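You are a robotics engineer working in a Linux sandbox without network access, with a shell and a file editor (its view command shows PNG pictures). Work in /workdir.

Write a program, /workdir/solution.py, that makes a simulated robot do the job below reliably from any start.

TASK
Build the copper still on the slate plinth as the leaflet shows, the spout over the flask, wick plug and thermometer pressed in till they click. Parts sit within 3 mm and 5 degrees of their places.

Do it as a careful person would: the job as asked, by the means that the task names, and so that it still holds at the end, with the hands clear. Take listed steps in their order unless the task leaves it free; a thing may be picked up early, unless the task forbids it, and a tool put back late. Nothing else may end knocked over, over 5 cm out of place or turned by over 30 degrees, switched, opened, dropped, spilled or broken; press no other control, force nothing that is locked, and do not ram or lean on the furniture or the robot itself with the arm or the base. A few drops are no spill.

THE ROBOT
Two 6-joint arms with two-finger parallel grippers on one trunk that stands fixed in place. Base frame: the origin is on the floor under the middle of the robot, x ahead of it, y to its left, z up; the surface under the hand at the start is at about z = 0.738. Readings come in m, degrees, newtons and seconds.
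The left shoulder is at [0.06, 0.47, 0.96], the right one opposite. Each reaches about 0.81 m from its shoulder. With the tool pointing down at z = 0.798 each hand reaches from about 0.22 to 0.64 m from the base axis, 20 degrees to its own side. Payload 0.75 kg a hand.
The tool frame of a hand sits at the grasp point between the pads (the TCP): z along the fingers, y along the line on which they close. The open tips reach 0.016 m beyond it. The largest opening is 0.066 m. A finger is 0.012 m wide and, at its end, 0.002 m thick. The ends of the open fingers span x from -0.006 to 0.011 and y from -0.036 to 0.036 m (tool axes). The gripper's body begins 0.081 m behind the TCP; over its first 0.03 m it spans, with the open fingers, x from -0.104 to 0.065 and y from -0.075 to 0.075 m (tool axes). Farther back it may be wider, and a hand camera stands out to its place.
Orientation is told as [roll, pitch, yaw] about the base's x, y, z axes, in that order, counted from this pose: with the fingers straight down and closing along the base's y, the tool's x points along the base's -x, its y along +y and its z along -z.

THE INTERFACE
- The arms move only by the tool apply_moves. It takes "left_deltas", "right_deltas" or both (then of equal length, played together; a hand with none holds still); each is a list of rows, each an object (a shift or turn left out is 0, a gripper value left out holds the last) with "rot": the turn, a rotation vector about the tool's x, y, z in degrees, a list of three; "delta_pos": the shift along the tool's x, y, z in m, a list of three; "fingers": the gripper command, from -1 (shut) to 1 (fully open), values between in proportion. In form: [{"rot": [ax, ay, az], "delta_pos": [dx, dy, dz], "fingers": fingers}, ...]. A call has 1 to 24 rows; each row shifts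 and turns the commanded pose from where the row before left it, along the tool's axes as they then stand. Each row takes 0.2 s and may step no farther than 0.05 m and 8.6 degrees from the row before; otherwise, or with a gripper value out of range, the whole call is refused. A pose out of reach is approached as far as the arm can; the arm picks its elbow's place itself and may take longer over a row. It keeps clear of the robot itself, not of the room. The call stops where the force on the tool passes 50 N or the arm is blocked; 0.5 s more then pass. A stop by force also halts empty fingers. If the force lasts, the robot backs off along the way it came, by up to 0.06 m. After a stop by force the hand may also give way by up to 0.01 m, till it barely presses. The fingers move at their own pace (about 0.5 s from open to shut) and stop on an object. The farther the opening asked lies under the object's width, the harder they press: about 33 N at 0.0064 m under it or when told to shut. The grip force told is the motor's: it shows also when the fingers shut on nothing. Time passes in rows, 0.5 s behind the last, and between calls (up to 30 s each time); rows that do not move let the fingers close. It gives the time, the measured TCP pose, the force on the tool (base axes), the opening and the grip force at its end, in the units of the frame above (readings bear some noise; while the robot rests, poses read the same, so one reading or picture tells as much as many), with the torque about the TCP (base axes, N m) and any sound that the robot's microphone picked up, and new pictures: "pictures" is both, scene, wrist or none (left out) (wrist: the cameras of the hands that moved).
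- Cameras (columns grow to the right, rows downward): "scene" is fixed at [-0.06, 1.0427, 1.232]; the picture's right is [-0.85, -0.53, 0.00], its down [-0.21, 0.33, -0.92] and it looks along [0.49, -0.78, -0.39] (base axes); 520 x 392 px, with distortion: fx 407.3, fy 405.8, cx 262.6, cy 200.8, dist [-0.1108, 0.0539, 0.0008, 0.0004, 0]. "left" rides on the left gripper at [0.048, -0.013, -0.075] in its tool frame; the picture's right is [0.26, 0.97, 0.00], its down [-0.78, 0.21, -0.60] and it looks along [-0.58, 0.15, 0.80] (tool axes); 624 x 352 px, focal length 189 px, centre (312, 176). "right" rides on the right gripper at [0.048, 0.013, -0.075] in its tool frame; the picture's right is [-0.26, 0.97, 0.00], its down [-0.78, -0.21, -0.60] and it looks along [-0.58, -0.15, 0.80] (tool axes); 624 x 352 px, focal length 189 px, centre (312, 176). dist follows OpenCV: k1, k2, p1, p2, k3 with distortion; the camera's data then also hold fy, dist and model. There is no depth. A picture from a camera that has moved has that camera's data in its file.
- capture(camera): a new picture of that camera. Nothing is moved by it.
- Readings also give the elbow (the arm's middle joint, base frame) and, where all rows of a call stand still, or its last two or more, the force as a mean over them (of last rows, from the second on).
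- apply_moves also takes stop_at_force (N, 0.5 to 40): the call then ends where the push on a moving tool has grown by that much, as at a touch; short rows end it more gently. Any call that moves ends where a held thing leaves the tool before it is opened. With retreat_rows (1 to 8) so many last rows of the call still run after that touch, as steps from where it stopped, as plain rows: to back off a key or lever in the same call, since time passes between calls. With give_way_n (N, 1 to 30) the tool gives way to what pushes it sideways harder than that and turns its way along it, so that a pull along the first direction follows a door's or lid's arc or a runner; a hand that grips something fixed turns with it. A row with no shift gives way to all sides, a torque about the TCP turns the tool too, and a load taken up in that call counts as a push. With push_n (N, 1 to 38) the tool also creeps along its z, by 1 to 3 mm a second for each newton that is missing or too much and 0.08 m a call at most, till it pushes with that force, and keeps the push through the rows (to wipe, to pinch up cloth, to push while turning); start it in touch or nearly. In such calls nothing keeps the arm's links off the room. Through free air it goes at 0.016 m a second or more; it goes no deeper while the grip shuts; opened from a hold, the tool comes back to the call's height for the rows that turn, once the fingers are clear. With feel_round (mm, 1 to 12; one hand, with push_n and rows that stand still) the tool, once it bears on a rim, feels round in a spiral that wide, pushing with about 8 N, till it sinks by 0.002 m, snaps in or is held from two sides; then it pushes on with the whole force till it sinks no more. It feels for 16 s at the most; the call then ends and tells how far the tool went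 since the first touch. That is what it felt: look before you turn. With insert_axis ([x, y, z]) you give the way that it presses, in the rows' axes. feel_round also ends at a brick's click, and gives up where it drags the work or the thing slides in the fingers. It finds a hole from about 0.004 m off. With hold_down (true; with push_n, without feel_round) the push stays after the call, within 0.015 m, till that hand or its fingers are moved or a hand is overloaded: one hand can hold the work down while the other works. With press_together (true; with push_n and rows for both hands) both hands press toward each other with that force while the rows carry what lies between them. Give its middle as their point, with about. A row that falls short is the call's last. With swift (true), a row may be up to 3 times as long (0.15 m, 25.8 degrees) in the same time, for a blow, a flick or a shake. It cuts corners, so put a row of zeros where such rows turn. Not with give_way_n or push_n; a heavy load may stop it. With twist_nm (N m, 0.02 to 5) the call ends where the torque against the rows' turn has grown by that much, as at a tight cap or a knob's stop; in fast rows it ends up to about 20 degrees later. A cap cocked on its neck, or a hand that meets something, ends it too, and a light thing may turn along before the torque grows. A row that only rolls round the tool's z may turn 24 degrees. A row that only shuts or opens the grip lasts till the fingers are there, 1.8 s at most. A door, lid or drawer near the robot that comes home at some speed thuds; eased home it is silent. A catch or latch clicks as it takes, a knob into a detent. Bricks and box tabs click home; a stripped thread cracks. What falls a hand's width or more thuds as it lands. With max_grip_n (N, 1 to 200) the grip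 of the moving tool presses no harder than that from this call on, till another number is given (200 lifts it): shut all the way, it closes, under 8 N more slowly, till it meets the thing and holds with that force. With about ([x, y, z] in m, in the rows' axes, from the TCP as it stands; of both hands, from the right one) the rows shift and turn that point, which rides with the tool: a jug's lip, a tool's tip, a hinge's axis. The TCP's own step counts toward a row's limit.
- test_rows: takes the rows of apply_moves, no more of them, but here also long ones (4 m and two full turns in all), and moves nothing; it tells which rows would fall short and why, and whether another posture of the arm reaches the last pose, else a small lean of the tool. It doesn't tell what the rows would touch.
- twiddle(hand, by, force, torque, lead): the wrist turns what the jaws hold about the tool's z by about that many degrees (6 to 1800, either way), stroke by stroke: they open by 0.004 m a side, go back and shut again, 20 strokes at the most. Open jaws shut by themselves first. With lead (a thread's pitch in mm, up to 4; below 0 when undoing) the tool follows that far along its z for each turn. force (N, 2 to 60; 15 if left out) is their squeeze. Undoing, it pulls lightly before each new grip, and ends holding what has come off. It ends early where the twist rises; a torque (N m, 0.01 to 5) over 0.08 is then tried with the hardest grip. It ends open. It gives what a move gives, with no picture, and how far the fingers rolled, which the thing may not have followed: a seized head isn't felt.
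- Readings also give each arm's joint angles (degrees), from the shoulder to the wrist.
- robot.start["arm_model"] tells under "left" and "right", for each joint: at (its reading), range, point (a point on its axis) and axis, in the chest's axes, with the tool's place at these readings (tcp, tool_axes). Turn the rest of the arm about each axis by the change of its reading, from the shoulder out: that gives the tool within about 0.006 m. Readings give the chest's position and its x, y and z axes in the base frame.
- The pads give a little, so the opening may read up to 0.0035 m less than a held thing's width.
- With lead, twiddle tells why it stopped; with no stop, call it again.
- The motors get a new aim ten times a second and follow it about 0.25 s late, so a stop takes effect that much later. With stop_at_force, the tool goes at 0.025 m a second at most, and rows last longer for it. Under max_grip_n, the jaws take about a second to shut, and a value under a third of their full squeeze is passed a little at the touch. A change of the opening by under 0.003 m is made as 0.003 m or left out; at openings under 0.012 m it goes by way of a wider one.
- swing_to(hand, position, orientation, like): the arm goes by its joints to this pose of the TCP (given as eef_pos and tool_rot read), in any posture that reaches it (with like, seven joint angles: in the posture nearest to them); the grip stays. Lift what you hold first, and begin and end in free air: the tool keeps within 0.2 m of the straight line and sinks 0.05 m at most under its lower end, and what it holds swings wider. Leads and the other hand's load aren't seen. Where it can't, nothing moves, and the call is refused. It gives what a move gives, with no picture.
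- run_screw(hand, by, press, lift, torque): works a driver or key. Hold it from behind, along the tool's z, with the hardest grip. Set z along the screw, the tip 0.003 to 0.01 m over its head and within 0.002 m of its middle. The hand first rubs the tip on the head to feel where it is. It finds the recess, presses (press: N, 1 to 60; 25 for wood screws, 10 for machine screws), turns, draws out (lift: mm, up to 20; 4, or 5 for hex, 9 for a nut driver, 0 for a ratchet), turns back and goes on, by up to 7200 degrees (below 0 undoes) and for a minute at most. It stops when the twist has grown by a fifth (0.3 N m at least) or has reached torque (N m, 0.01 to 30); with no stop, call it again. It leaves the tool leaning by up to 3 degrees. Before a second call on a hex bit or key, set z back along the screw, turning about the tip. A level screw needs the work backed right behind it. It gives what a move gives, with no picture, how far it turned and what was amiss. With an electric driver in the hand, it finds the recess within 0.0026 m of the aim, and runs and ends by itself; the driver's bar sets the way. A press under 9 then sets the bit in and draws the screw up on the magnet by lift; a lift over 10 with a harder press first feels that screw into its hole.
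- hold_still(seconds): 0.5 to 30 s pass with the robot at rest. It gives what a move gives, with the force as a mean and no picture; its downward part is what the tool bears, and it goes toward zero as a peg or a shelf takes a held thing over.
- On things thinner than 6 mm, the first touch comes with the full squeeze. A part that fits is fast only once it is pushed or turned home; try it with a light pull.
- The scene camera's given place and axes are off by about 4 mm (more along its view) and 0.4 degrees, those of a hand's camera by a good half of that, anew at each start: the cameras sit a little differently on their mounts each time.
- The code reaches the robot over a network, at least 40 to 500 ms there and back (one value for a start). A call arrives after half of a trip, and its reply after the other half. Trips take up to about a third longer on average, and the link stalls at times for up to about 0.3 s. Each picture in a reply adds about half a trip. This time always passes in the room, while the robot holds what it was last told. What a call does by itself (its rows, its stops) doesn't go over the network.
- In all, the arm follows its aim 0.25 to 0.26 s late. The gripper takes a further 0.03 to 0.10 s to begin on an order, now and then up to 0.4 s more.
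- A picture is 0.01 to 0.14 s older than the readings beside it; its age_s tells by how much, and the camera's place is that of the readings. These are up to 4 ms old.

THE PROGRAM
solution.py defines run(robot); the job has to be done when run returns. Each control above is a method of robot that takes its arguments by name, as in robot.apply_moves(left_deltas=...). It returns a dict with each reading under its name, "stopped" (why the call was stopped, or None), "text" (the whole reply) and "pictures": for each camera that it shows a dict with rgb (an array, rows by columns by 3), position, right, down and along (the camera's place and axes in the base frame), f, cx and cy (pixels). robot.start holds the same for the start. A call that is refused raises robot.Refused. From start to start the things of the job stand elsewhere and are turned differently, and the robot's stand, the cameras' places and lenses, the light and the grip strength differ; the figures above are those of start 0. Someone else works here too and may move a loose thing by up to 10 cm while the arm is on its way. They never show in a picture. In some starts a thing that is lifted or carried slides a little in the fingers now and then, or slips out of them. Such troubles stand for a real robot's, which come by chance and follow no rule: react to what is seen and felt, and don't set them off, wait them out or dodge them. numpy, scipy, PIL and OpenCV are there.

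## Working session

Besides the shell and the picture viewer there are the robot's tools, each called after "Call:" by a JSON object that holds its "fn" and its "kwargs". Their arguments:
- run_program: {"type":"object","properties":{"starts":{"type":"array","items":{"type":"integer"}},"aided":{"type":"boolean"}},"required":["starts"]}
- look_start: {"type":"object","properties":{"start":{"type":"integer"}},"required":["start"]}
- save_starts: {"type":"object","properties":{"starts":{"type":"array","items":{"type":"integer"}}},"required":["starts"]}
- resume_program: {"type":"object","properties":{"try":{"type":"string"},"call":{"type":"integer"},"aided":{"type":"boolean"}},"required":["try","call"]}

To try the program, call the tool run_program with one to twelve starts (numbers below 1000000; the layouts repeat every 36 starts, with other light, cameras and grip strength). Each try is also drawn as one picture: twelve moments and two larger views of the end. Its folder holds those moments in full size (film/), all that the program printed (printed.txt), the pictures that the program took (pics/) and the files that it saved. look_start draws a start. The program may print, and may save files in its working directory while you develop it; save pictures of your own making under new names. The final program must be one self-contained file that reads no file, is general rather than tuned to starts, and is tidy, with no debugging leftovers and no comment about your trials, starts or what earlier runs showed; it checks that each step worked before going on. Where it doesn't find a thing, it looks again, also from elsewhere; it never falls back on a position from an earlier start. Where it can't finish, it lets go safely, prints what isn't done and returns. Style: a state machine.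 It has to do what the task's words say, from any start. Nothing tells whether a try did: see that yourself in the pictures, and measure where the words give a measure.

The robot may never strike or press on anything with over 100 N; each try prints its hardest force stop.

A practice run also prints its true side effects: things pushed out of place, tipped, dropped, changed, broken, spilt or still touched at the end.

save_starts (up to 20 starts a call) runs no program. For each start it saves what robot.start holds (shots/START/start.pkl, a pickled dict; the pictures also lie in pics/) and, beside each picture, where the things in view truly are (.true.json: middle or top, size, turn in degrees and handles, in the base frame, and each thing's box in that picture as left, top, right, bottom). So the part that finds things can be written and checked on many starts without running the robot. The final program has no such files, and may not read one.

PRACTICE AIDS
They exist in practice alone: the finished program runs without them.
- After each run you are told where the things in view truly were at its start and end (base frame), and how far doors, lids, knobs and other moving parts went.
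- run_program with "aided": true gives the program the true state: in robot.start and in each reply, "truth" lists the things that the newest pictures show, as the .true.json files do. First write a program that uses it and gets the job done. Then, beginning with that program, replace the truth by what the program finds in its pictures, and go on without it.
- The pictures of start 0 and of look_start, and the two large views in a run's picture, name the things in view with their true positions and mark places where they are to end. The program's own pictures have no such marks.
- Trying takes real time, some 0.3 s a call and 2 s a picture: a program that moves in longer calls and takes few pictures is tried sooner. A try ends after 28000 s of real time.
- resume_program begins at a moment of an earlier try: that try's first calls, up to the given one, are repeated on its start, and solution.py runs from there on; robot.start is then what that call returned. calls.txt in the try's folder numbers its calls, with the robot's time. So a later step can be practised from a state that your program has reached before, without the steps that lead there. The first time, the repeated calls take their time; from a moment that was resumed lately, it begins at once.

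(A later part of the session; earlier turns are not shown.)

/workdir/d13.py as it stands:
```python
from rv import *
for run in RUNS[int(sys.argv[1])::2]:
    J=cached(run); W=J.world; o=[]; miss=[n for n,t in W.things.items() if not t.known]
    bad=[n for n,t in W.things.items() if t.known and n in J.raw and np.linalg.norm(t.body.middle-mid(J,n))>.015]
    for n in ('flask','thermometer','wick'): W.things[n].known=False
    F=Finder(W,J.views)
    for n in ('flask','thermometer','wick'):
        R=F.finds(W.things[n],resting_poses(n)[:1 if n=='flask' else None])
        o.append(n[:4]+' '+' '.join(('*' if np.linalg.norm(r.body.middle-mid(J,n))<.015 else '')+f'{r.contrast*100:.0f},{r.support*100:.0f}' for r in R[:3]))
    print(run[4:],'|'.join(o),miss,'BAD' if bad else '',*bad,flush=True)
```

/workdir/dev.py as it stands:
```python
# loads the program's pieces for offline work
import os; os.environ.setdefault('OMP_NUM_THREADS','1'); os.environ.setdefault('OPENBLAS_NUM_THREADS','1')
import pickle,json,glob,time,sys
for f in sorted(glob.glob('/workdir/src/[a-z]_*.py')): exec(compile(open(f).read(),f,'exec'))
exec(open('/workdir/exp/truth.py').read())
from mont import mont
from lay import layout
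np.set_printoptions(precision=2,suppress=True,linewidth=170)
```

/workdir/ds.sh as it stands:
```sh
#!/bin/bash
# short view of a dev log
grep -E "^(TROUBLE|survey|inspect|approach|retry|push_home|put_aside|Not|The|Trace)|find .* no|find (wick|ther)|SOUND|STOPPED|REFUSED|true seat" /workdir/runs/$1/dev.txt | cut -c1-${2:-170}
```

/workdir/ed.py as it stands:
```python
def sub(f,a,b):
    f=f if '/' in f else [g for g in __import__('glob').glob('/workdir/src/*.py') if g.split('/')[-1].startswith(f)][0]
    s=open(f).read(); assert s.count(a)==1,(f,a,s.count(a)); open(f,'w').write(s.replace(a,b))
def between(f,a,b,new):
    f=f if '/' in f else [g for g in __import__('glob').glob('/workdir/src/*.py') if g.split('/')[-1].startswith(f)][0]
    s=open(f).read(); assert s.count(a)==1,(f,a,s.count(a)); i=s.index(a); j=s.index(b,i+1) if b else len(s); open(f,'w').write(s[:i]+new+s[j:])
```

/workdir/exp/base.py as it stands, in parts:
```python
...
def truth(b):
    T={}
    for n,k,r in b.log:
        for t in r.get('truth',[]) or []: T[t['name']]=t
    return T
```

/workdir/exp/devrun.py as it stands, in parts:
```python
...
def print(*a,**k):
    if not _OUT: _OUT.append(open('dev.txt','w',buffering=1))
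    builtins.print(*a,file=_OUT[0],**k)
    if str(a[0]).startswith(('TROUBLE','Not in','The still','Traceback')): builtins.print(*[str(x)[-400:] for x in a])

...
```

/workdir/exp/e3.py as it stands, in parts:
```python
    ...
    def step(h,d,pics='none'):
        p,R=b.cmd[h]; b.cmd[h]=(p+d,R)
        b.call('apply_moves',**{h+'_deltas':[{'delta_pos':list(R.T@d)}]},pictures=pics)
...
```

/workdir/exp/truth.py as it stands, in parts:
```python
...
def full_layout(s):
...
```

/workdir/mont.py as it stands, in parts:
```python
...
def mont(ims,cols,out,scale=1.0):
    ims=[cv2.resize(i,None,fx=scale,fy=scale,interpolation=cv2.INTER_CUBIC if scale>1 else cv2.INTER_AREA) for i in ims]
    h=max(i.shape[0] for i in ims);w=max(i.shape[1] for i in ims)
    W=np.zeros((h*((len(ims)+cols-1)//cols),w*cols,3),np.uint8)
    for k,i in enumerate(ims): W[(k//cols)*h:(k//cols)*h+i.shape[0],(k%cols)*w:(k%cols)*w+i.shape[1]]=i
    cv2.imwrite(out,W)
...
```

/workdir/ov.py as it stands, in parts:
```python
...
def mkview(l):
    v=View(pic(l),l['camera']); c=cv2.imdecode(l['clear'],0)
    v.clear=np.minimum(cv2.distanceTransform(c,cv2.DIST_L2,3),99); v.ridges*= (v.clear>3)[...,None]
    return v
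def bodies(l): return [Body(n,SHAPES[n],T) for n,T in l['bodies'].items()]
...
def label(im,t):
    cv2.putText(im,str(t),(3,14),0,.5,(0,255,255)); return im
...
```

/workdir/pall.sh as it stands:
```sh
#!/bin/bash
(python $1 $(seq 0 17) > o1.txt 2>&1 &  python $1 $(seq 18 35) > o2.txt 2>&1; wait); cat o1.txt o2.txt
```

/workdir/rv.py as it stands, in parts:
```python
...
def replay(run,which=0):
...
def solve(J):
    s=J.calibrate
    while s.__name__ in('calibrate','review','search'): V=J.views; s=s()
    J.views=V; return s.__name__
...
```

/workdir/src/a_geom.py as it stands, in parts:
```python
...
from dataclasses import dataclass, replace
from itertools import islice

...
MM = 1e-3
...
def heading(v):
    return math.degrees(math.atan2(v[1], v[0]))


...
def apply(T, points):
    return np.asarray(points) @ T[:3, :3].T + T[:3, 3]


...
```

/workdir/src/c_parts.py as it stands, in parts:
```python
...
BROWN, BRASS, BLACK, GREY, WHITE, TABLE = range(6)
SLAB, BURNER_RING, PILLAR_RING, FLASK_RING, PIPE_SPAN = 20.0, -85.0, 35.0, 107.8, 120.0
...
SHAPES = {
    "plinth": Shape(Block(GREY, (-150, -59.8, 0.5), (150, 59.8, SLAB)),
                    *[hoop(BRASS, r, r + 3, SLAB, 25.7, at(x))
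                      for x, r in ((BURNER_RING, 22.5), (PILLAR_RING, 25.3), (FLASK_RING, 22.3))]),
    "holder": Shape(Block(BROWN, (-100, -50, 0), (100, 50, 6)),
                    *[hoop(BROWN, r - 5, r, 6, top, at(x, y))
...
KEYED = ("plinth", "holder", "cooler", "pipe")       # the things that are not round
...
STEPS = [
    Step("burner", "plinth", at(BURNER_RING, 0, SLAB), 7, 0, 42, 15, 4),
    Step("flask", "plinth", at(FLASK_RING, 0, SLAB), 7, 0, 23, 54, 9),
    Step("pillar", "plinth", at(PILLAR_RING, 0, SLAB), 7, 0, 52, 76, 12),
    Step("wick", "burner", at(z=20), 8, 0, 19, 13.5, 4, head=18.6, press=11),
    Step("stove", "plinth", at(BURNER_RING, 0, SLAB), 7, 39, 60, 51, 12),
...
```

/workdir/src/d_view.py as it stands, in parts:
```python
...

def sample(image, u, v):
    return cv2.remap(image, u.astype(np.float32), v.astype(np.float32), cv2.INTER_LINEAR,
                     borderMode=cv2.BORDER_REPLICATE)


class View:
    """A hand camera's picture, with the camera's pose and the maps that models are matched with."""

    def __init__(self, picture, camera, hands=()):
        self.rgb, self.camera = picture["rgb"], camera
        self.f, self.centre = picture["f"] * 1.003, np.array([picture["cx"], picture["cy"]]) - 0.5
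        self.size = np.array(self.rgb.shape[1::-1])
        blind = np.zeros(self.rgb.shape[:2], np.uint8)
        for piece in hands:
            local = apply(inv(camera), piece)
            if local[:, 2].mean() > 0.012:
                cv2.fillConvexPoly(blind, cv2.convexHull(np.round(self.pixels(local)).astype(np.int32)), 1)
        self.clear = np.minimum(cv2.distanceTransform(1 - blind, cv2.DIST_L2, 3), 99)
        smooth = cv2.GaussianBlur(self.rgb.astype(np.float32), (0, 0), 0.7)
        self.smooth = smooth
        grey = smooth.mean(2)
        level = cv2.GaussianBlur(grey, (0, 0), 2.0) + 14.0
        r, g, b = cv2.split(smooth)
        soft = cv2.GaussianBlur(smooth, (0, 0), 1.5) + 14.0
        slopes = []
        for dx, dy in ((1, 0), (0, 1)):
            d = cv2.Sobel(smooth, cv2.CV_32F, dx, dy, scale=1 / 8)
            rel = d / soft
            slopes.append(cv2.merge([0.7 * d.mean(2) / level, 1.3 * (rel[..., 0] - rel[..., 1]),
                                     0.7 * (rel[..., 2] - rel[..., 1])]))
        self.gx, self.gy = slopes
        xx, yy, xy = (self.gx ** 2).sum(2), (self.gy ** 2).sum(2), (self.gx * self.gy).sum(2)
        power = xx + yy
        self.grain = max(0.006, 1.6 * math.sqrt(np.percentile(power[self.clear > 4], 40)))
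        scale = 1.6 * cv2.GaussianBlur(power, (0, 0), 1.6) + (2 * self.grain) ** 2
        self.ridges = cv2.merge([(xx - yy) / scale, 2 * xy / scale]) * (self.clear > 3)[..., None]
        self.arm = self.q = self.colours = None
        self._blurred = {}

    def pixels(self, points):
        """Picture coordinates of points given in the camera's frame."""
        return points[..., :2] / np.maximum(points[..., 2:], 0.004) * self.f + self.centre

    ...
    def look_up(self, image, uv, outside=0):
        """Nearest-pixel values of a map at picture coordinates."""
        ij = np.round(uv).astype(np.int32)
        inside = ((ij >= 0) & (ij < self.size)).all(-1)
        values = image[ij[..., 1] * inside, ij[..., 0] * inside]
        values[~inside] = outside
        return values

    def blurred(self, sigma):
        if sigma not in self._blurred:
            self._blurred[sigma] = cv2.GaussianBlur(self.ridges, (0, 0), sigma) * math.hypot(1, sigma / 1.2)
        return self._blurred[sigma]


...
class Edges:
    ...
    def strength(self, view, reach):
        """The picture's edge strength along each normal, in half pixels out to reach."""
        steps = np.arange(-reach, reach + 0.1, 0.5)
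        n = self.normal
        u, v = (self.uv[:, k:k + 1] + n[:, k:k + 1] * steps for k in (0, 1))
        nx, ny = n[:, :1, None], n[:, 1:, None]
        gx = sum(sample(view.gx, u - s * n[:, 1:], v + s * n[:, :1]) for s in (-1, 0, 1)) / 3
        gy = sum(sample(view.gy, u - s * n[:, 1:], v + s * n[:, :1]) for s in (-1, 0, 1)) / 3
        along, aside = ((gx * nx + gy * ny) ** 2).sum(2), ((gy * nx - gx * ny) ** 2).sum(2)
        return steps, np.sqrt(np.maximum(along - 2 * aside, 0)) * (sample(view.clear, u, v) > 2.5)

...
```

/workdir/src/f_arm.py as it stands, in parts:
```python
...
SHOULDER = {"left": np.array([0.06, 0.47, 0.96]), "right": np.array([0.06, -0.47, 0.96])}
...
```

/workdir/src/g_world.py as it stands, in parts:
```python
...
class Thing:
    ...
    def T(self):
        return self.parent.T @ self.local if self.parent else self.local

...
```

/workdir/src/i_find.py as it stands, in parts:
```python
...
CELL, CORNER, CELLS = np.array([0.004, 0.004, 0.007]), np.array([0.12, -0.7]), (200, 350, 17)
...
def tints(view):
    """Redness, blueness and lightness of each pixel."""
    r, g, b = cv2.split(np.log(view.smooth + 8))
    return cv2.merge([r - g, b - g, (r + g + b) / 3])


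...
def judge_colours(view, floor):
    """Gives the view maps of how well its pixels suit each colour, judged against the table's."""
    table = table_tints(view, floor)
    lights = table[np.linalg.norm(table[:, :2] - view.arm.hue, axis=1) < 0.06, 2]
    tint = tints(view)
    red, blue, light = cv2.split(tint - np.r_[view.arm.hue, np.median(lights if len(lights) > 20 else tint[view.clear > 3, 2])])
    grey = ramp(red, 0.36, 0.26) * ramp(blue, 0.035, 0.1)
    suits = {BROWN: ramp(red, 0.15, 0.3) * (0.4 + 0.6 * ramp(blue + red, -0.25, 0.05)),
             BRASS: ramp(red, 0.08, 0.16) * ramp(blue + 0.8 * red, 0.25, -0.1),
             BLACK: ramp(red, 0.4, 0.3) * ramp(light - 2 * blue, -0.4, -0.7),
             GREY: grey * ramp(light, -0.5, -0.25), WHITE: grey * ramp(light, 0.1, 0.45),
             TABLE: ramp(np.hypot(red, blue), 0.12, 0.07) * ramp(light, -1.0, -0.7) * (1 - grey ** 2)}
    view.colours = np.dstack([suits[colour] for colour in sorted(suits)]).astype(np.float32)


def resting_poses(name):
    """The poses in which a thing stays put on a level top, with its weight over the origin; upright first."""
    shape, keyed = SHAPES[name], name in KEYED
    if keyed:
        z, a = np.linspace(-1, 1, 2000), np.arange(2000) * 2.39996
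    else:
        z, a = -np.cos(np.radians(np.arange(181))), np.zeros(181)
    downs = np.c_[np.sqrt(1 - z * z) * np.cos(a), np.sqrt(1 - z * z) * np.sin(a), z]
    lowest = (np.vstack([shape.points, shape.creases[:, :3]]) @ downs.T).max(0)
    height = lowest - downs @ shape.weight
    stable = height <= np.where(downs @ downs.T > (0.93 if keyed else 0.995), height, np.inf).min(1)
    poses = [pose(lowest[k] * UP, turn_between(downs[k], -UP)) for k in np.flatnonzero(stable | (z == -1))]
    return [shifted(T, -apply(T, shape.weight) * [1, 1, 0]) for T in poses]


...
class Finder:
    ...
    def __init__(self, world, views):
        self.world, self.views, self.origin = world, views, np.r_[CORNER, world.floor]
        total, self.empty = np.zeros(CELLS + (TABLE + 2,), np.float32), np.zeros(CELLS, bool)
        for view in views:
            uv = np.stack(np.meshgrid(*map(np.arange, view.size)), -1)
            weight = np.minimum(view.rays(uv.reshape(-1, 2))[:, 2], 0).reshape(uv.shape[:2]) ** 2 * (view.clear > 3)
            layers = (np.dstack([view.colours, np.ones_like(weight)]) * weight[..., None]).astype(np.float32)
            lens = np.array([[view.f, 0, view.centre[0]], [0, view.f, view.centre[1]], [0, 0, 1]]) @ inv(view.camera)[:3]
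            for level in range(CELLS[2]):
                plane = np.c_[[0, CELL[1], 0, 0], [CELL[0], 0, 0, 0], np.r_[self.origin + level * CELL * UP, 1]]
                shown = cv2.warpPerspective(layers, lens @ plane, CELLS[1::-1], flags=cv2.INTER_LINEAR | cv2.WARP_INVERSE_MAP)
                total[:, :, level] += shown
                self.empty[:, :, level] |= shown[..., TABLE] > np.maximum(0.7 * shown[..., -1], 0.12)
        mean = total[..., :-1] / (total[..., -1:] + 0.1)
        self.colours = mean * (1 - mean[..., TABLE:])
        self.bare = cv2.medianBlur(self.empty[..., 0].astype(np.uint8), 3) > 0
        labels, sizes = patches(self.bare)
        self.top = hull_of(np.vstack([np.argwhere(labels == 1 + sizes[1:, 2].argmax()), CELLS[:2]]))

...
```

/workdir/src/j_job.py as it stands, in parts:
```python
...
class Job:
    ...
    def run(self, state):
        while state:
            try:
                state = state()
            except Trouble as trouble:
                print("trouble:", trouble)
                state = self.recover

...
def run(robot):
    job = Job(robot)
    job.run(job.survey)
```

Call:
{"fn": "run_program", "kwargs": {"starts": [1,8,11,14,23,33], "aided": true}}

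```text
start 1: the program ran to its end; ended at 685 s after 499 calls; force stops 0; side effects: none; picture: runs/019_start1/film.png
truly, at the start (base frame, m): slate plinth middle [0.39, -0.073, 0.749], turned -81.0 degrees; brass burner middle [0.203, 0.331, 0.749], turned -105.0 degrees; black stove ring middle [0.469, 0.29, 0.764], turned 13.0 degrees; copper boiler middle [0.32, 0.323, 0.775], turned -54.0 degrees; brass sieve middle [0.216, 0.052, 0.753], turned -157.0 degrees; copper column middle [0.499, 0.033, 0.76], turned -172.0 degrees; onion dome middle [0.366, 0.196, 0.767], turned 99.0 degrees; wooden pillar middle [0.251, -0.088, 0.776], turned -78.0 degrees; copper cooler middle [0.28, -0.348, 0.777], turned -174.0 degrees; cooling coil middle [0.266, -0.214, 0.782], turned -119.0 degrees; receiving flask middle [0.551, -0.268, 0.766], turned -74.0 degrees; swan neck pipe middle [0.449, -0.386, 0.788], turned -81.0 degrees; wick plug middle [0.584, -0.33, 0.745], turned -15.0 degrees; round thermometer middle [0.559, -0.196, 0.749], turned -104.0 degrees; pipe holder middle [0.425, -0.39, 0.768], turned -81.0 degrees; knurled spindle middle [0.325, 0.438, 0.786], turned -86.0 degrees
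truly, at the end (base frame, m): slate plinth middle [0.39, -0.073, 0.749], turned -81.0 degrees; brass burner middle [0.203, 0.331, 0.749], turned -105.0 degrees; black stove ring middle [0.469, 0.29, 0.764], turned 13.0 degrees; copper boiler middle [0.32, 0.323, 0.775], turned -54.0 degrees; brass sieve middle [0.216, 0.052, 0.753], turned -157.0 degrees; copper column middle [0.499, 0.033, 0.76], turned -172.0 degrees; onion dome middle [0.366, 0.196, 0.767], turned 99.0 degrees; wooden pillar middle [0.251, -0.088, 0.776], turned -78.0 degrees; copper cooler middle [0.28, -0.348, 0.777], turned -174.0 degrees; cooling coil middle [0.266, -0.214, 0.782], turned -119.0 degrees; receiving flask middle [0.551, -0.268, 0.766], turned -74.0 degrees; swan neck pipe middle [0.449, -0.386, 0.788], turned -81.0 degrees; wick plug middle [0.584, -0.33, 0.745], turned -15.0 degrees; round thermometer middle [0.559, -0.196, 0.749], turned -104.0 degrees; knurled spindle middle [0.325, 0.438, 0.786], turned -86.0 degrees; brass spacer middle [0.32, 0.513, 0.766], turned -86.0 degrees
TROUBLE 53 choose no grip takes the burner to its place
TROUBLE 98 choose no grip takes the burner to its place
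TROUBLE 142 choose no grip takes the burner to its place
TROUBLE 186 choose no grip takes the burner to its place
TROUBLE 230 choose no grip takes the burner to its place
TROUBLE 274 choose no grip takes the burner to its place
TROUBLE 319 choose no grip takes the burner to its place
TROUBLE 364 choose no grip takes the burner to its place
TROUBLE 409 choose no grip takes the burner to its place
TROUBLE 454 choose no grip takes the burner to its place
Not in place: burner, flask, pillar, wick, stove, boiler, sieve, column, dome, cooler, coil, pipe, thermometer

start 8: the program ran to its end; ended at 938 s after 645 calls; force stops 0; side effects: none; picture: runs/019_start8/film.png
truly, at the start (base frame, m): slate plinth middle [0.463, -0.055, 0.748], turned -93.0 degrees; brass burner middle [0.312, 0.079, 0.748], turned 63.0 degrees; black stove ring middle [0.532, 0.367, 0.763], turned -143.0 degrees; copper boiler middle [0.321, 0.32, 0.774], turned -173.0 degrees; brass sieve middle [0.406, 0.254, 0.752], turned -97.0 degrees; copper column middle [0.567, 0.165, 0.759], turned 3.0 degrees; onion dome middle [0.475, 0.237, 0.766], turned 179.0 degrees; wooden pillar middle [0.296, -0.007, 0.775], turned -81.0 degrees; copper cooler middle [0.3, -0.458, 0.776], turned 55.0 degrees; cooling coil middle [0.368, -0.281, 0.781], turned -151.0 degrees; receiving flask middle [0.73, -0.3, 0.765], turned 57.0 degrees; swan neck pipe middle [0.508, -0.403, 0.787], turned -93.0 degrees; wick plug middle [0.588, -0.127, 0.744], turned 92.0 degrees; round thermometer middle [0.332, -0.129, 0.748], turned 119.0 degrees; knurled spindle middle [0.435, 0.459, 0.785], turned -92.0 degrees; pipe holder middle [0.483, -0.403, 0.767], turned -93.0 degrees
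truly, at the end (base frame, m): slate plinth middle [0.464, -0.057, 0.748], turned -93.0 degrees; brass burner middle [0.469, 0.027, 0.768], turned 76.0 degrees; black stove ring middle [0.532, 0.367, 0.763], turned -143.0 degrees; copper boiler middle [0.321, 0.32, 0.774], turned -173.0 degrees; brass sieve middle [0.406, 0.254, 0.752], turned -97.0 degrees; copper column middle [0.567, 0.165, 0.759], turned 3.0 degrees; onion dome middle [0.475, 0.237, 0.766], turned 179.0 degrees; wooden pillar middle [0.463, -0.092, 0.795], turned -98.0 degrees; copper cooler middle [0.3, -0.458, 0.776], turned 55.0 degrees; cooling coil middle [0.368, -0.281, 0.781], turned -151.0 degrees; receiving flask middle [0.459, -0.165, 0.785], turned 27.0 degrees; swan neck pipe middle [0.508, -0.403, 0.787], turned -93.0 degrees; wick plug middle [0.588, -0.127, 0.744], turned 92.0 degrees; round thermometer middle [0.332, -0.129, 0.748], turned 119.0 degrees; knurled spindle middle [0.435, 0.459, 0.785], turned -92.0 degrees; black hand wheel middle [0.35, 0.469, 0.75], turned -92.0 degrees
TROUBLE 204 choose no grip takes the wick to its place
TROUBLE 249 choose no grip takes the wick to its place
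TROUBLE 293 choose no grip takes the wick to its place
TROUBLE 337 choose no grip takes the wick to its place
TROUBLE 381 choose no grip takes the wick to its place
TROUBLE 425 choose no grip takes the wick to its place
TROUBLE 469 choose no grip takes the wick to its place
TROUBLE 513 choose no grip takes the wick to its place
TROUBLE 557 choose no grip takes the wick to its place
TROUBLE 601 choose no grip takes the wick to its place
Not in place: wick, stove, boiler, sieve, column, dome, cooler, coil, pipe, thermometer

start 11: the program ran to its end; ended at 1467 s after 953 calls; force stops 0; side effects: none; picture: runs/019_start11/film.png
truly, at the start (base frame, m): slate plinth middle [0.458, -0.126, 0.747], turned -105.0 degrees; brass burner middle [0.293, -0.048, 0.747], turned -157.0 degrees; black stove ring middle [0.523, 0.119, 0.762], turned -10.0 degrees; copper boiler middle [0.525, 0.234, 0.773], turned -49.0 degrees; brass sieve middle [0.283, 0.068, 0.751], turned -86.0 degrees; copper column middle [0.409, 0.28, 0.758], turned 103.0 degrees; onion dome middle [0.313, 0.244, 0.765], turned -134.0 degrees; wooden pillar middle [0.267, -0.18, 0.774], turned 171.0 degrees; copper cooler middle [0.218, -0.464, 0.775], turned 75.0 degrees; cooling coil middle [0.253, -0.283, 0.78], turned -39.0 degrees; receiving flask middle [0.397, -0.393, 0.765], turned 172.0 degrees; swan neck pipe middle [0.627, -0.323, 0.786], turned -97.0 degrees; wick plug middle [0.293, -0.468, 0.743], turned 105.0 degrees; round thermometer middle [0.536, -0.393, 0.747], turned -85.0 degrees; pipe holder middle [0.603, -0.321, 0.766], turned -97.0 degrees
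truly, at the end (base frame, m): slate plinth middle [0.458, -0.126, 0.747], turned -105.0 degrees; brass burner middle [0.48, -0.044, 0.767], turned -173.0 degrees; black stove ring middle [0.48, -0.044, 0.782], turned -34.0 degrees; copper boiler middle [0.48, -0.043, 0.843], turned -132.0 degrees; copper column middle [0.48, -0.043, 0.898], turned -166.0 degrees; onion dome middle [0.48, -0.042, 0.945], turned -74.0 degrees; wooden pillar middle [0.449, -0.159, 0.794], turned 157.0 degrees; copper cooler middle [0.444, -0.181, 0.869], turned -104.0 degrees; cooling coil middle [0.45, -0.158, 0.886], turned -46.0 degrees; receiving flask middle [0.43, -0.23, 0.785], turned -165.0 degrees; swan neck pipe middle [0.466, -0.1, 0.964], turned -105.0 degrees; round thermometer middle [0.481, -0.043, 1.006], turned 15.0 degrees; knurled spindle middle [0.459, 0.41, 0.784], turned -97.0 degrees; black thumb nut middle [0.384, 0.505, 0.75], turned -97.0 degrees; black hand wheel middle [0.375, 0.427, 0.749], turned -97.0 degrees; brass spacer middle [0.468, 0.485, 0.764], turned -97.0 degrees
TROUBLE 420 release the left arm has no straight way
The still is built.

start 14: the program did not end by itself; ended at 63 s after 52 calls; force stops 0; side effects: none; picture: runs/019_start14/film.png
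truly, at the start (base frame, m): slate plinth middle [0.499, -0.141, 0.745], turned -2.0 degrees; brass burner middle [0.277, -0.031, 0.746], turned 101.0 degrees; black stove ring middle [0.451, 0.177, 0.761], turned 119.0 degrees; copper boiler middle [0.548, 0.354, 0.772], turned 136.0 degrees; brass sieve middle [0.373, 0.091, 0.749], turned 145.0 degrees; copper column middle [0.392, 0.381, 0.757], turned -80.0 degrees; onion dome middle [0.56, 0.162, 0.764], turned 6.0 degrees; wooden pillar middle [0.382, -0.265, 0.773], turned 148.0 degrees; copper cooler middle [0.307, -0.405, 0.773], turned -89.0 degrees; cooling coil middle [0.398, -0.451, 0.779], turned 134.0 degrees; receiving flask middle [0.414, -0.348, 0.763], turned -119.0 degrees; swan neck pipe middle [0.559, -0.369, 0.785], turned -95.0 degrees; wick plug middle [0.622, -0.385, 0.741], turned 143.0 degrees; round thermometer middle [0.314, -0.187, 0.745], turned 178.0 degrees; pipe holder middle [0.534, -0.368, 0.765], turned -95.0 degrees
truly, at the end (base frame, m): slate plinth middle [0.499, -0.141, 0.745], turned -2.0 degrees; brass burner middle [0.277, -0.031, 0.746], turned 101.0 degrees; black stove ring middle [0.451, 0.177, 0.761], turned 119.0 degrees; copper boiler middle [0.548, 0.354, 0.772], turned 136.0 degrees; brass sieve middle [0.373, 0.091, 0.749], turned 145.0 degrees; copper column middle [0.392, 0.381, 0.757], turned -80.0 degrees; onion dome middle [0.56, 0.162, 0.764], turned 6.0 degrees; wooden pillar middle [0.436, -0.287, 0.773], turned 148.0 degrees; copper cooler middle [0.307, -0.405, 0.773], turned -89.0 degrees; cooling coil middle [0.398, -0.451, 0.779], turned 134.0 degrees; receiving flask middle [0.414, -0.348, 0.763], turned -119.0 degrees; swan neck pipe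 middle [0.559, -0.369, 0.785], turned -95.0 degrees; wick plug middle [0.622, -0.385, 0.741], turned 143.0 degrees; round thermometer middle [0.314, -0.187, 0.745], turned 178.0 degrees; pipe holder middle [0.534, -0.368, 0.765], turned -95.0 degrees; knurled spindle middle [0.465, 0.492, 0.782], turned -92.0 degrees

start 23: the program ran to its end; ended at 1072 s after 595 calls; force stops 0; side effects: none; picture: runs/019_start23/film.png
truly, at the start (base frame, m): slate plinth middle [0.393, 0.092, 0.758], turned -78.0 degrees; brass burner middle [0.258, 0.121, 0.759], turned -18.0 degrees; black stove ring middle [0.244, -0.018, 0.774], turned -9.0 degrees; copper boiler middle [0.402, 0.408, 0.785], turned -10.0 degrees; brass sieve middle [0.314, 0.317, 0.762], turned 9.0 degrees; copper column middle [0.225, 0.399, 0.77], turned -117.0 degrees; onion dome middle [0.225, 0.301, 0.777], turned 119.0 degrees; wooden pillar middle [0.648, -0.008, 0.786], turned 64.0 degrees; copper cooler middle [0.324, -0.379, 0.786], turned 9.0 degrees; cooling coil middle [0.37, -0.235, 0.792], turned 165.0 degrees; receiving flask middle [0.369, -0.124, 0.776], turned 136.0 degrees; swan neck pipe middle [0.593, -0.287, 0.798], turned -96.0 degrees; wick plug middle [0.251, -0.118, 0.754], turned -107.0 degrees; round thermometer middle [0.633, -0.369, 0.758], turned 115.0 degrees; leaflet middle [0.656, 0.306, 0.877], turned -88.0 degrees; knurled spindle middle [0.342, 0.519, 0.795], turned -86.0 degrees
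truly, at the end (base frame, m): slate plinth middle [0.395, 0.091, 0.758], turned -78.0 degrees; brass burner middle [0.377, 0.173, 0.779], turned 3.0 degrees; black stove ring middle [0.244, -0.018, 0.774], turned -9.0 degrees; copper boiler middle [0.402, 0.408, 0.785], turned -10.0 degrees; brass sieve middle [0.314, 0.317, 0.762], turned 9.0 degrees; copper column middle [0.225, 0.399, 0.77], turned -117.0 degrees; onion dome middle [0.225, 0.301, 0.777], turned 119.0 degrees; wooden pillar middle [0.648, -0.008, 0.786], turned 64.0 degrees; copper cooler middle [0.324, -0.379, 0.786], turned 9.0 degrees; cooling coil middle [0.37, -0.235, 0.792], turned 165.0 degrees; receiving flask middle [0.418, -0.015, 0.796], turned 141.0 degrees; swan neck pipe middle [0.593, -0.287, 0.798], turned -96.0 degrees; wick plug middle [0.251, -0.118, 0.754], turned -107.0 degrees; round thermometer middle [0.633, -0.369, 0.758], turned 115.0 degrees; knurled spindle middle [0.342, 0.519, 0.795], turned -86.0 degrees; black hand wheel middle [0.257, 0.52, 0.761], turned -86.0 degrees
TROUBLE 154 choose no grip takes the pillar to its place
TROUBLE 199 choose no grip takes the pillar to its place
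TROUBLE 243 choose no grip takes the pillar to its place
TROUBLE 287 choose no grip takes the pillar to its place
TROUBLE 331 choose no grip takes the pillar to its place
TROUBLE 375 choose no grip takes the pillar to its place
TROUBLE 419 choose no grip takes the pillar to its place
TROUBLE 463 choose no grip takes the pillar to its place
TROUBLE 507 choose no grip takes the pillar to its place
TROUBLE 551 choose no grip takes the pillar to its place
Not in place: pillar, wick, stove, boiler, sieve, column, dome, cooler, coil, pipe, thermometer

start 33: the program ran to its end; ended at 1467 s after 868 calls; force stops 0; side effects: none; picture: runs/019_start33/film.png
truly, at the start (base frame, m): slate plinth middle [0.519, -0.099, 0.75], turned -85.0 degrees; brass burner middle [0.408, 0.125, 0.75], turned 70.0 degrees; black stove ring middle [0.379, -0.161, 0.765], turned -96.0 degrees; copper boiler middle [0.502, 0.29, 0.776], turned -104.0 degrees; brass sieve middle [0.327, -0.04, 0.754], turned -70.0 degrees; copper column middle [0.539, 0.164, 0.761], turned -19.0 degrees; onion dome middle [0.353, 0.249, 0.768], turned 105.0 degrees; wooden pillar middle [0.387, -0.539, 0.777], turned 52.0 degrees; copper cooler middle [0.348, -0.269, 0.778], turned 75.0 degrees; cooling coil middle [0.663, -0.35, 0.783], turned 144.0 degrees; receiving flask middle [0.339, -0.46, 0.767], turned 94.0 degrees; swan neck pipe middle [0.547, -0.394, 0.789], turned -106.0 degrees; wick plug middle [0.626, -0.209, 0.746], turned -107.0 degrees; round thermometer middle [0.296, -0.384, 0.75], turned 179.0 degrees; knurled spindle middle [0.492, 0.419, 0.787], turned -93.0 degrees; pipe holder middle [0.523, -0.387, 0.769], turned -106.0 degrees
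truly, at the end (base frame, m): slate plinth middle [0.52, -0.099, 0.75], turned -85.0 degrees; brass burner middle [0.513, -0.015, 0.77], turned 0.0 degrees; black stove ring middle [0.513, -0.015, 0.785], turned -31.0 degrees; copper boiler middle [0.513, -0.016, 0.846], turned -38.0 degrees; copper column middle [0.512, -0.016, 0.901], turned 1.0 degrees; onion dome middle [0.513, -0.016, 0.948], turned 35.0 degrees; wooden pillar middle [0.522, -0.134, 0.797], turned 102.0 degrees; copper cooler middle [0.524, -0.157, 0.872], turned -85.0 degrees; cooling coil middle [0.521, -0.135, 0.888], turned 171.0 degrees; receiving flask middle [0.529, -0.207, 0.787], turned 120.0 degrees; swan neck pipe middle [0.517, -0.075, 0.967], turned -86.0 degrees; round thermometer middle [0.513, -0.016, 1.009], turned 127.0 degrees; black thumb nut middle [0.412, 0.509, 0.753], turned -93.0 degrees; black hand wheel middle [0.407, 0.431, 0.752], turned -93.0 degrees; knurled spindle middle [0.492, 0.419, 0.787], turned -93.0 degrees; black thumb nut middle [0.416, 0.574, 0.753], turned -93.0 degrees
TROUBLE 359 approach the boiler is not where it was
The still is built.
```

```bash
cd /workdir; tail -3 runs/019_start14/dev.txt | cut -c1-200; tail -5 runs/019_start14/printed.txt; ls runs/019_start14; dmesg 2>/dev/null | tail -3; for s in 11 33; do echo == $s; ./ds.sh 019_start$s 120 | grep -v "find\|inspect" | sed 's/ model.*vs plinth/ /; s/ t=.*real=/ r/' | awk '/true seat/{printf " %s", $0; next}{printf "\n%s",$0}' | tr -s ' '; done
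```

```text
   travel r 2 -> [-2. 37. 88. 30. 84. 50.] off [ 0.3  1.  -0.2  0.1  0.3 -0.2]
   look 52 r 0.2s pill(0.05,126,1)
search  call 52 t=63 real=220
calls.txt
ck
dev.txt
film
film.png
looks
pics
printed.txt
solution.py
sv
== 11

survey call 0 r0
approach burner call 86 r658 right final=True cost=1.2 q=[63. 37. 97. -1. 33. 3.] true seat [-85.9 -0.2 20.5] [-0.9 -0.2 0.5] est [-0.3 0.6 0.1]
approach flask call 134 r732 right final=True cost=0.8 q=[ 14. 19. 121. -0. 39. -1.] true seat [107.7 -0.1 20.5] [-0.1 -0.1 0.5] est [0.3 0.4 0.1]
approach pillar call 179 r796 right final=True cost=1.0 q=[ 56. 18. 118. -0. 44. -4.] true seat [34.5 -1.1 20.5] [-0.5 -1.1 0.5] est [-0.1 0.1 0.1]
survey wick call 233 r871
approach wick call 285 r956 right final=True cost=4.8 q=[-27. 42. 104. 19. 74. 16.] true seat [ 0. 0. 24.] [ 0.4 -0.9 4.5] est [0.1 2. 1.7]
push_home wick call 338 r1047
 SOUND 356 ['heard: snap'] true seat [ 0. 0. 21.] [0.1 0. 0.5] est [0.5 0.7 4.1]
approach stove call 360 r1079 left final=True cost=3.5 q=[-38. 44. 81. 6. 32. -13.]
TROUBLE 420 release the left arm has no straight way
survey stove call 421 r1168
approach stove call 467 r1227 right final=True cost=2.4 q=[47. 52. 57. -0. 59. 2.] true seat [-85.9 -0.2 19.5] [-0.9 -0.2 -0.5] est [-0.8 0.3 0.2]
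approach boiler call 519 r1304 left final=True cost=2.7 q=[-38. 47. 72. 32. 69. 68.] true seat [ 0.3 -1. 50. ] [ 0.4 -0.9 -0.5] est [0.6 0.2 0.9]
approach sieve call 572 r1380 right final=True cost=1.2 q=[68. 53. 63. 2. 52. -7.] true seat [-1. -0.3 60.5] [-1.6 -1.5 0. ] est [-0.3 -0.3 0.6]
approach column call 627 r1471 left final=True cost=2.5 q=[-20. 43. 88. -17. 75. -26.] true seat [ 1. 0.3 70. ] [ 0.1 0. -0.5] est [0.1 1.4 1.3]
approach dome call 679 r1559 left final=True cost=3.2 q=[-21. 35. 106. -35. 74. -30.] true seat [ 0. 0. 40.] [-0.9 -0.2 -0.5] est [-0.9 0.9 1.5]
approach cooler call 727 r1636 right final=True cost=3.8 q=[ -3. 1. 152. -2. 42. -2.] true seat [-0.9 0.2 74.5] [-1.7 0.1 -0.2] est [-1.1 0.5 0.8]
approach coil call 776 r1725 right final=True cost=0.8 q=[ 46. 3. 137. -0. 40. 1.] true seat [-0.6 1.5 11.5] [-2.3 1.5 0.8] est [-2. 1.3 1.3]
approach pipe call 836 r1825 right final=True cost=1.6 q=[ 15. 50. 58. 22. 59. -62.] true seat [-0.8 0.2 10. ] [-2.6 -0.3 -0.5] est [-1.7 0.2 1.6]
approach thermometer call 895 r1937 right final=True cost=2.1 q=[ 22. 49. 78. -30. 69. -53.]
 SOUND 944 ['heard: snap'] true seat [ 0.6 -0.3 69.5] [-1.1 0.7 -0.5] est [-1.4 1.6 1.5]
The still is built.== 33

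survey call 0 r0
approach burner call 52 r555 left final=True cost=2.7 q=[-57. 49. 79. 33. 64. 60.] true seat [-85.3 0.4 19.5] [-0.3 0.4 -0.5] est [0.3 1.1 0. ]
approach flask call 104 r655 right final=True cost=0.9 q=[ 1. 10. 136. -0. 34. 2.] true seat [107.4 -0.4 19.5] [-0.4 -0.4 -0.5] est [0.6 0.1 0.2]
approach pillar call 153 r735 right final=True cost=1.0 q=[-13. 14. 123. -0. 43. 2.] true seat [34.1 0. 19.5] [-0.9 0. -0.5] est [ 0.3 -0. 0.1]
approach wick call 204 r826 right final=False cost=8.8 q=[ 18. 61. 52. 25. 54. -66.] true seat [ -26.4 -132.2 -10. ] [ -26.7 -131.8 -30.5] est [ -14.5 -118.8 -32.6]
approach wick call 234 r867 left final=True cost=5.5 q=[-43. 48. 90. -75. 31. -70.] true seat [ 0. 0. 25.] [0.7 0.3 4.5] est [-0.1 1.8 1.7]
push_home wick call 281 r948
 SOUND 300 ['heard: snap'] true seat [-0.1 -1. 21. ] [ 1.5 -1.7 0.5] est [0. 1.8 1.7]
approach stove call 305 r990 right final=True cost=3.4 q=[ 56. 41. 87. -29. 69. -49.] true seat [-84.4 -0.6 19.5] [ 0.6 -0.6 -0.5] est [-0.3 0.3 0.1]
approach boiler call 353 r1072 left final=True cost=2.8 q=[-11. 49. 67. -25. 83. -49.]
TROUBLE 359 approach the boiler is not where it was
survey boiler call 361 r1086
approach boiler call 405 r1145 left final=True cost=2.7 q=[-18. 39. 85. -28. 73. -51.] true seat [ 0. 0. 50.] [ 0.7 0.3 -0.5] est [ 0.5 -0. 0.3]
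approach sieve call 455 r1229 right final=True cost=2.2 q=[ 69. 54. 66. -28. 76. -55.]
retry sieve call 496 r1300
retry sieve call 518 r1345 true seat [-1. 0.1 60.5] [ 0.6 -0.6 0. ] est [0.4 0.2 0.9]
approach column call 540 r1388 left final=True cost=2.7 q=[-21. 51. 72. -44. 52. 95.] true seat [ 0.1 1. 70. ] [ 1.7 0.3 -0.5] est [ 0.9 -0.5 0.4]
approach dome call 597 r1481 left final=True cost=3.2 q=[-57. 35. 105. 42. 71. 38.] true seat [-1. 0.1 40. ] [ 0.6 -0.6 -0.5] est [ 0.2 -0.4 0.9]
approach cooler call 648 r1571 right final=True cost=3.7 q=[ 36. 23. 113. -7. 58. -20.] true seat [-0.4 0.1 74.5] [-0.2 1. -0.2] est [-0.6 1. 0.4]
approach coil call 700 r1674 right final=True cost=1.2 q=[10. 55. 46. 1. 67. -5.] true seat [ 1.3 -1.2 10.5] [ 1.9 -2.2 -0.2] est [ 0.6 -0.4 0.1]
approach pipe call 755 r1790 right final=True cost=2.9 q=[ 6. 28. 104. 52. 26. -80.] true seat [ 0.7 0.8 10. ] [ 1.3 0.1 -0.5] est [-0.4 -0.1 1.3]
approach thermometer call 809 r1892 right final=True cost=2.8 q=[ -4. 34. 122. 31. 65. 17.]
 SOUND 860 ['heard: snap'] true seat [ 0.4 0.1 69.5] [ 1.7 0.3 -0.5] est [0.4 0.9 1.2]
The still is built.
```

```bash
cd /workdir && cat > ck.py <<'EOF'
from ov import *
import types
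class U(pickle.Unpickler):
    def find_class(s,m,n): return globals()[n] if n in('Job','World','Arm','Thing','Step','Leg','Ground','Body','Shape','Lathe','Block') else super().find_class(m,n)
def ck(run,n,name='*'):
    f=sorted(glob.glob(f'/workdir/runs/{run}/ck/ck_{n}_{name}.pkl'))[0]; J,name,truth,g=U(open(f,'rb')).load()
    for k,t in J.world.things.items(): t.shape=SHAPES[k]
    J.world.ground=g and U(open(os.path.join(os.path.dirname(f),os.path.basename(g)),'rb')).load(); J.truth=truth
    if J.step: J.step=ST[J.step.name]
    return J
ST={s.name:s for s in STEPS}
def gmap(W):
    G=W.ground; im=np.dstack([G.room*0,np.minimum(G.room*4000,120),G.height*850]).astype(np.uint8)
    for b in W.bodies():
        c=np.round((apply(b.T,b.shape.points)-G.origin)/CELL).astype(int); im[c[:,0],c[:,1]]=255,200,200
    return im[::-1,::-1].copy()
if __name__=='__main__':
    mont([label(gmap(ck(*a.split(':')).world),a) for a in sys.argv[1:]],3,'v/o.png',1.4)
EOF
python ck.py 019_start1:53:choose 019_start8:204:choose 019_start23:154:choose
```

```text
(no output)
```

View /workdir/v/o.png

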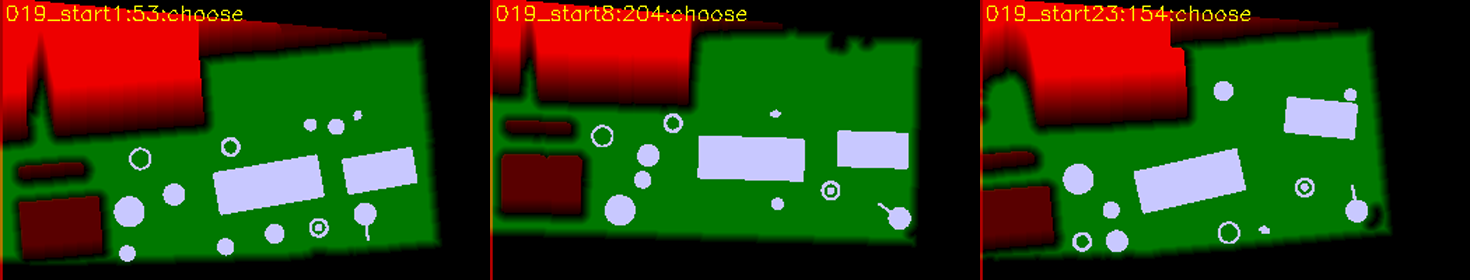

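```bash
cd /workdir
cat > /tmp/e.py <<'EOF'
from ed import *
between('d','def sample(','class View','''def packed(image):
    return np.round(np.clip(image, -7.9, 7.9) * 4096).astype(np.int16)


def sample(image, u, v):
    """Values of a packed map between its pixels."""
    return cv2.remap(image, u.astype(np.float32), v.astype(np.float32), cv2.INTER_LINEAR,
                     borderMode=cv2.BORDER_REPLICATE) / np.float32(4096)


''')
sub('d','cv2.DIST_L2, 3), 99)\n','cv2.DIST_L2, 3), 99).round().astype(np.uint8)\n')
sub('d','''        self.smooth = smooth
        grey = smooth.mean(2)
        level = cv2.GaussianBlur(grey, (0, 0), 2.0) + 14.0
        r, g, b = cv2.split(smooth)
''','''        level = cv2.GaussianBlur(smooth.mean(2), (0, 0), 2.0) + 14.0
''')
sub('d','''        self.gx, self.gy = slopes
        xx, yy, xy = (self.gx ** 2).sum(2), (self.gy ** 2).sum(2), (self.gx * self.gy).sum(2)
''','''        gx, gy = slopes
        self.gx, self.gy = packed(gx), packed(gy)
        xx, yy, xy = (gx ** 2).sum(2), (gy ** 2).sum(2), (gx * gy).sum(2)
''')
sub('d','''self.ridges = cv2.merge([(xx - yy) / scale, 2 * xy / scale]) * (self.clear > 3)[..., None]''','''self.ridges = packed(cv2.merge([(xx - yy) / scale, 2 * xy / scale]) * (self.clear > 3)[..., None])''')
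sub('d','''cv2.GaussianBlur(self.ridges, (0, 0), sigma) * math.hypot(1, sigma / 1.2)''','''packed(cv2.GaussianBlur(self.ridges / np.float32(4096), (0, 0), sigma) * math.hypot(1, sigma / 1.2))''')
sub('d','(sample(view.clear, u, v) > 2.5)','(view.look_up(view.clear, np.dstack([u, v])) > 2)')
sub('i','np.log(view.smooth + 8)','np.log(cv2.GaussianBlur(view.rgb.astype(np.float32), (0, 0), 0.7) + 8)')
sub('i','sorted(suits)]).astype(np.float32)','sorted(suits)]).astype(np.float16)')
sub('i','''def resting_poses(name):''','''@lru_cache
def resting_poses(name):''')
sub('i','''    shape, keyed = SHAPES[name], name in KEYED
    if keyed:''','''    shape, keyed = SHAPES[name], name in KEYED
    points = np.vstack([shape.points, shape.creases[:, :3]])
    if keyed:''')
sub('i','''(np.vstack([shape.points, shape.creases[:, :3]]) @ downs.T).max(0)''','''np.array([(points @ down).max() for down in downs])''')
sub('i','''    stable = height <= np.where(downs @ downs.T > (0.93 if keyed else 0.995), height, np.inf).min(1)''','''    stable = height <= [height[downs @ down > (0.93 if keyed else 0.995)].min() for down in downs]''')
sub('a','from itertools','from functools import lru_cache\nfrom itertools')
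sub('i','''        mean = total[..., :-1] / (total[..., -1:] + 0.1)
        self.colours = mean * (1 - mean[..., TABLE:])
''','''        total /= total[..., -1:] + 0.1
        total *= 1 - total[..., TABLE, None]
        self.colours = total
''')
sub('/workdir/ov.py','v.ridges*= (v.clear>3)[...,None]','v.ridges*= (v.clear>3)[...,None].astype(np.int16)')
EOF
PYTHONPATH=. python /tmp/e.py; cat > /tmp/m.py <<'EOF'
from rv import *
import resource,cProfile,pstats
J=replay('019_start14'); print(resource.getrusage(0).ru_maxrss//1000)
cProfile.run('print(solve(J))','/tmp/prof'); print(resource.getrusage(0).ru_maxrss//1000,[n for n,t in J.world.things.items() if not t.known])
p=pstats.Stats('/tmp/prof'); 
for k,v in sorted(p.stats.items(),key=lambda kv:-kv[1][3])[:24]: print(k[2],k[1],v[0],round(v[3],1),end=' | ')
EOF
PYTHONPATH=. python /tmp/m.py; python - <<'EOF'
from dev import *
o=[]
for s in range(36):
    P=full_layout(s); d=lambda p:min(np.linalg.norm((p-h)[:2]) for h in SHOULDER.values())
    r=[d(apply(P['plinth'],[x*MM,0,0])) for x in (BURNER_RING,PILLAR_RING,FLASK_RING)]
    far=[f'{n[:4]}{d(T[:3,3])*100:.0f}' for n,T in P.items() if n not in('plinth','holder') and d(T[:3,3])>.62]
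    near=[f'{n[:4]}x{T[0,3]*100:.0f}' for n,T in P.items() if T[0,3]<.225]
    o.append(f"{s}: "+' '.join(f'{x*100:.0f}' for x in r)+f" y{heading(P['plinth'][:3,0]):.0f} "+' '.join(far+near))
print(); print(' | '.join(o))
EOF
```

```text
0: 46 55 61 y-83 pipe67 ther71 | 1: 56 49 45 y-81 burnx20 sievx22 | 2: 61 72 79 y18 burn64 siev64 wick65 | 3: 60 71 78 y12  | 4: 49 54 48 y-90 sievx20 coilx22 flasx21 | 5: 63 60 55 y-97 coolx22 | 6: 62 72 78 y-4 pipe66 | 7: 59 60 56 y86 stov73 | 8: 60 55 50 y-93 flas69 wick64 | 9: 61 63 65 y-47  | 10: 60 51 46 y-178 coil67 pipe65 pillx22 | 11: 60 50 44 y-105 coolx21 | 12: 55 56 50 y-94 siev70 coil63 | 13: 63 52 45 y-114 ther63 | 14: 49 58 64 y-2  | 15: 71 62 57 y180 stov70 | 16: 64 56 53 y172  | 17: 72 62 56 y-176 colu75 ther65 | 18: 59 50 45 y-90  | 19: 58 70 77 y30 colu68 flas63 wick64 | 20: 59 69 75 y3  | 21: 78 66 59 y-157 flas62 | 22: 56 47 42 y-90 boil70 wick62 | 23: 43 53 58 y-78 pill75 | 24: 55 64 70 y0 ther67 | 25: 58 50 46 y-97 colu65 flas69 | 26: 57 51 47 y-82 stov68 | 27: 57 49 46 y-86 coil71 | 28: 70 64 62 y142 dome69 | 29: 58 64 69 y-29 boil63 | 30: 62 57 52 y-95 flas73 wick68 ther63 | 31: 49 58 61 y-86 boil68 pipe74 ther63 | 32: 73 63 57 y-169  | 33: 64 57 54 y-85  | 34: 60 59 54 y-91 siev72 coil63 | 35: 55 59 54 y-86 siev72 ther66Traceback (most recent call last):
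  File "/tmp/m.py", line 1, in <module>
    from rv import *
  File "/workdir/rv.py", line 2, in <module>
    from ov import *
  File "/workdir/ov.py", line 1, in <module>
    from dev import *
  File "/workdir/dev.py", line 4, in <module>
    for f in sorted(glob.glob('/workdir/src/[a-z]_*.py')): exec(compile(open(f).read(),f,'exec'))
                                                           ~~~~^^^^^^^^^^^^^^^^^^^^^^^^^^^^^^^^^^
  File "/workdir/src/a_geom.py", line 7, in <module>
    import cv2
ModuleNotFoundError: No module named 'cv2'
```

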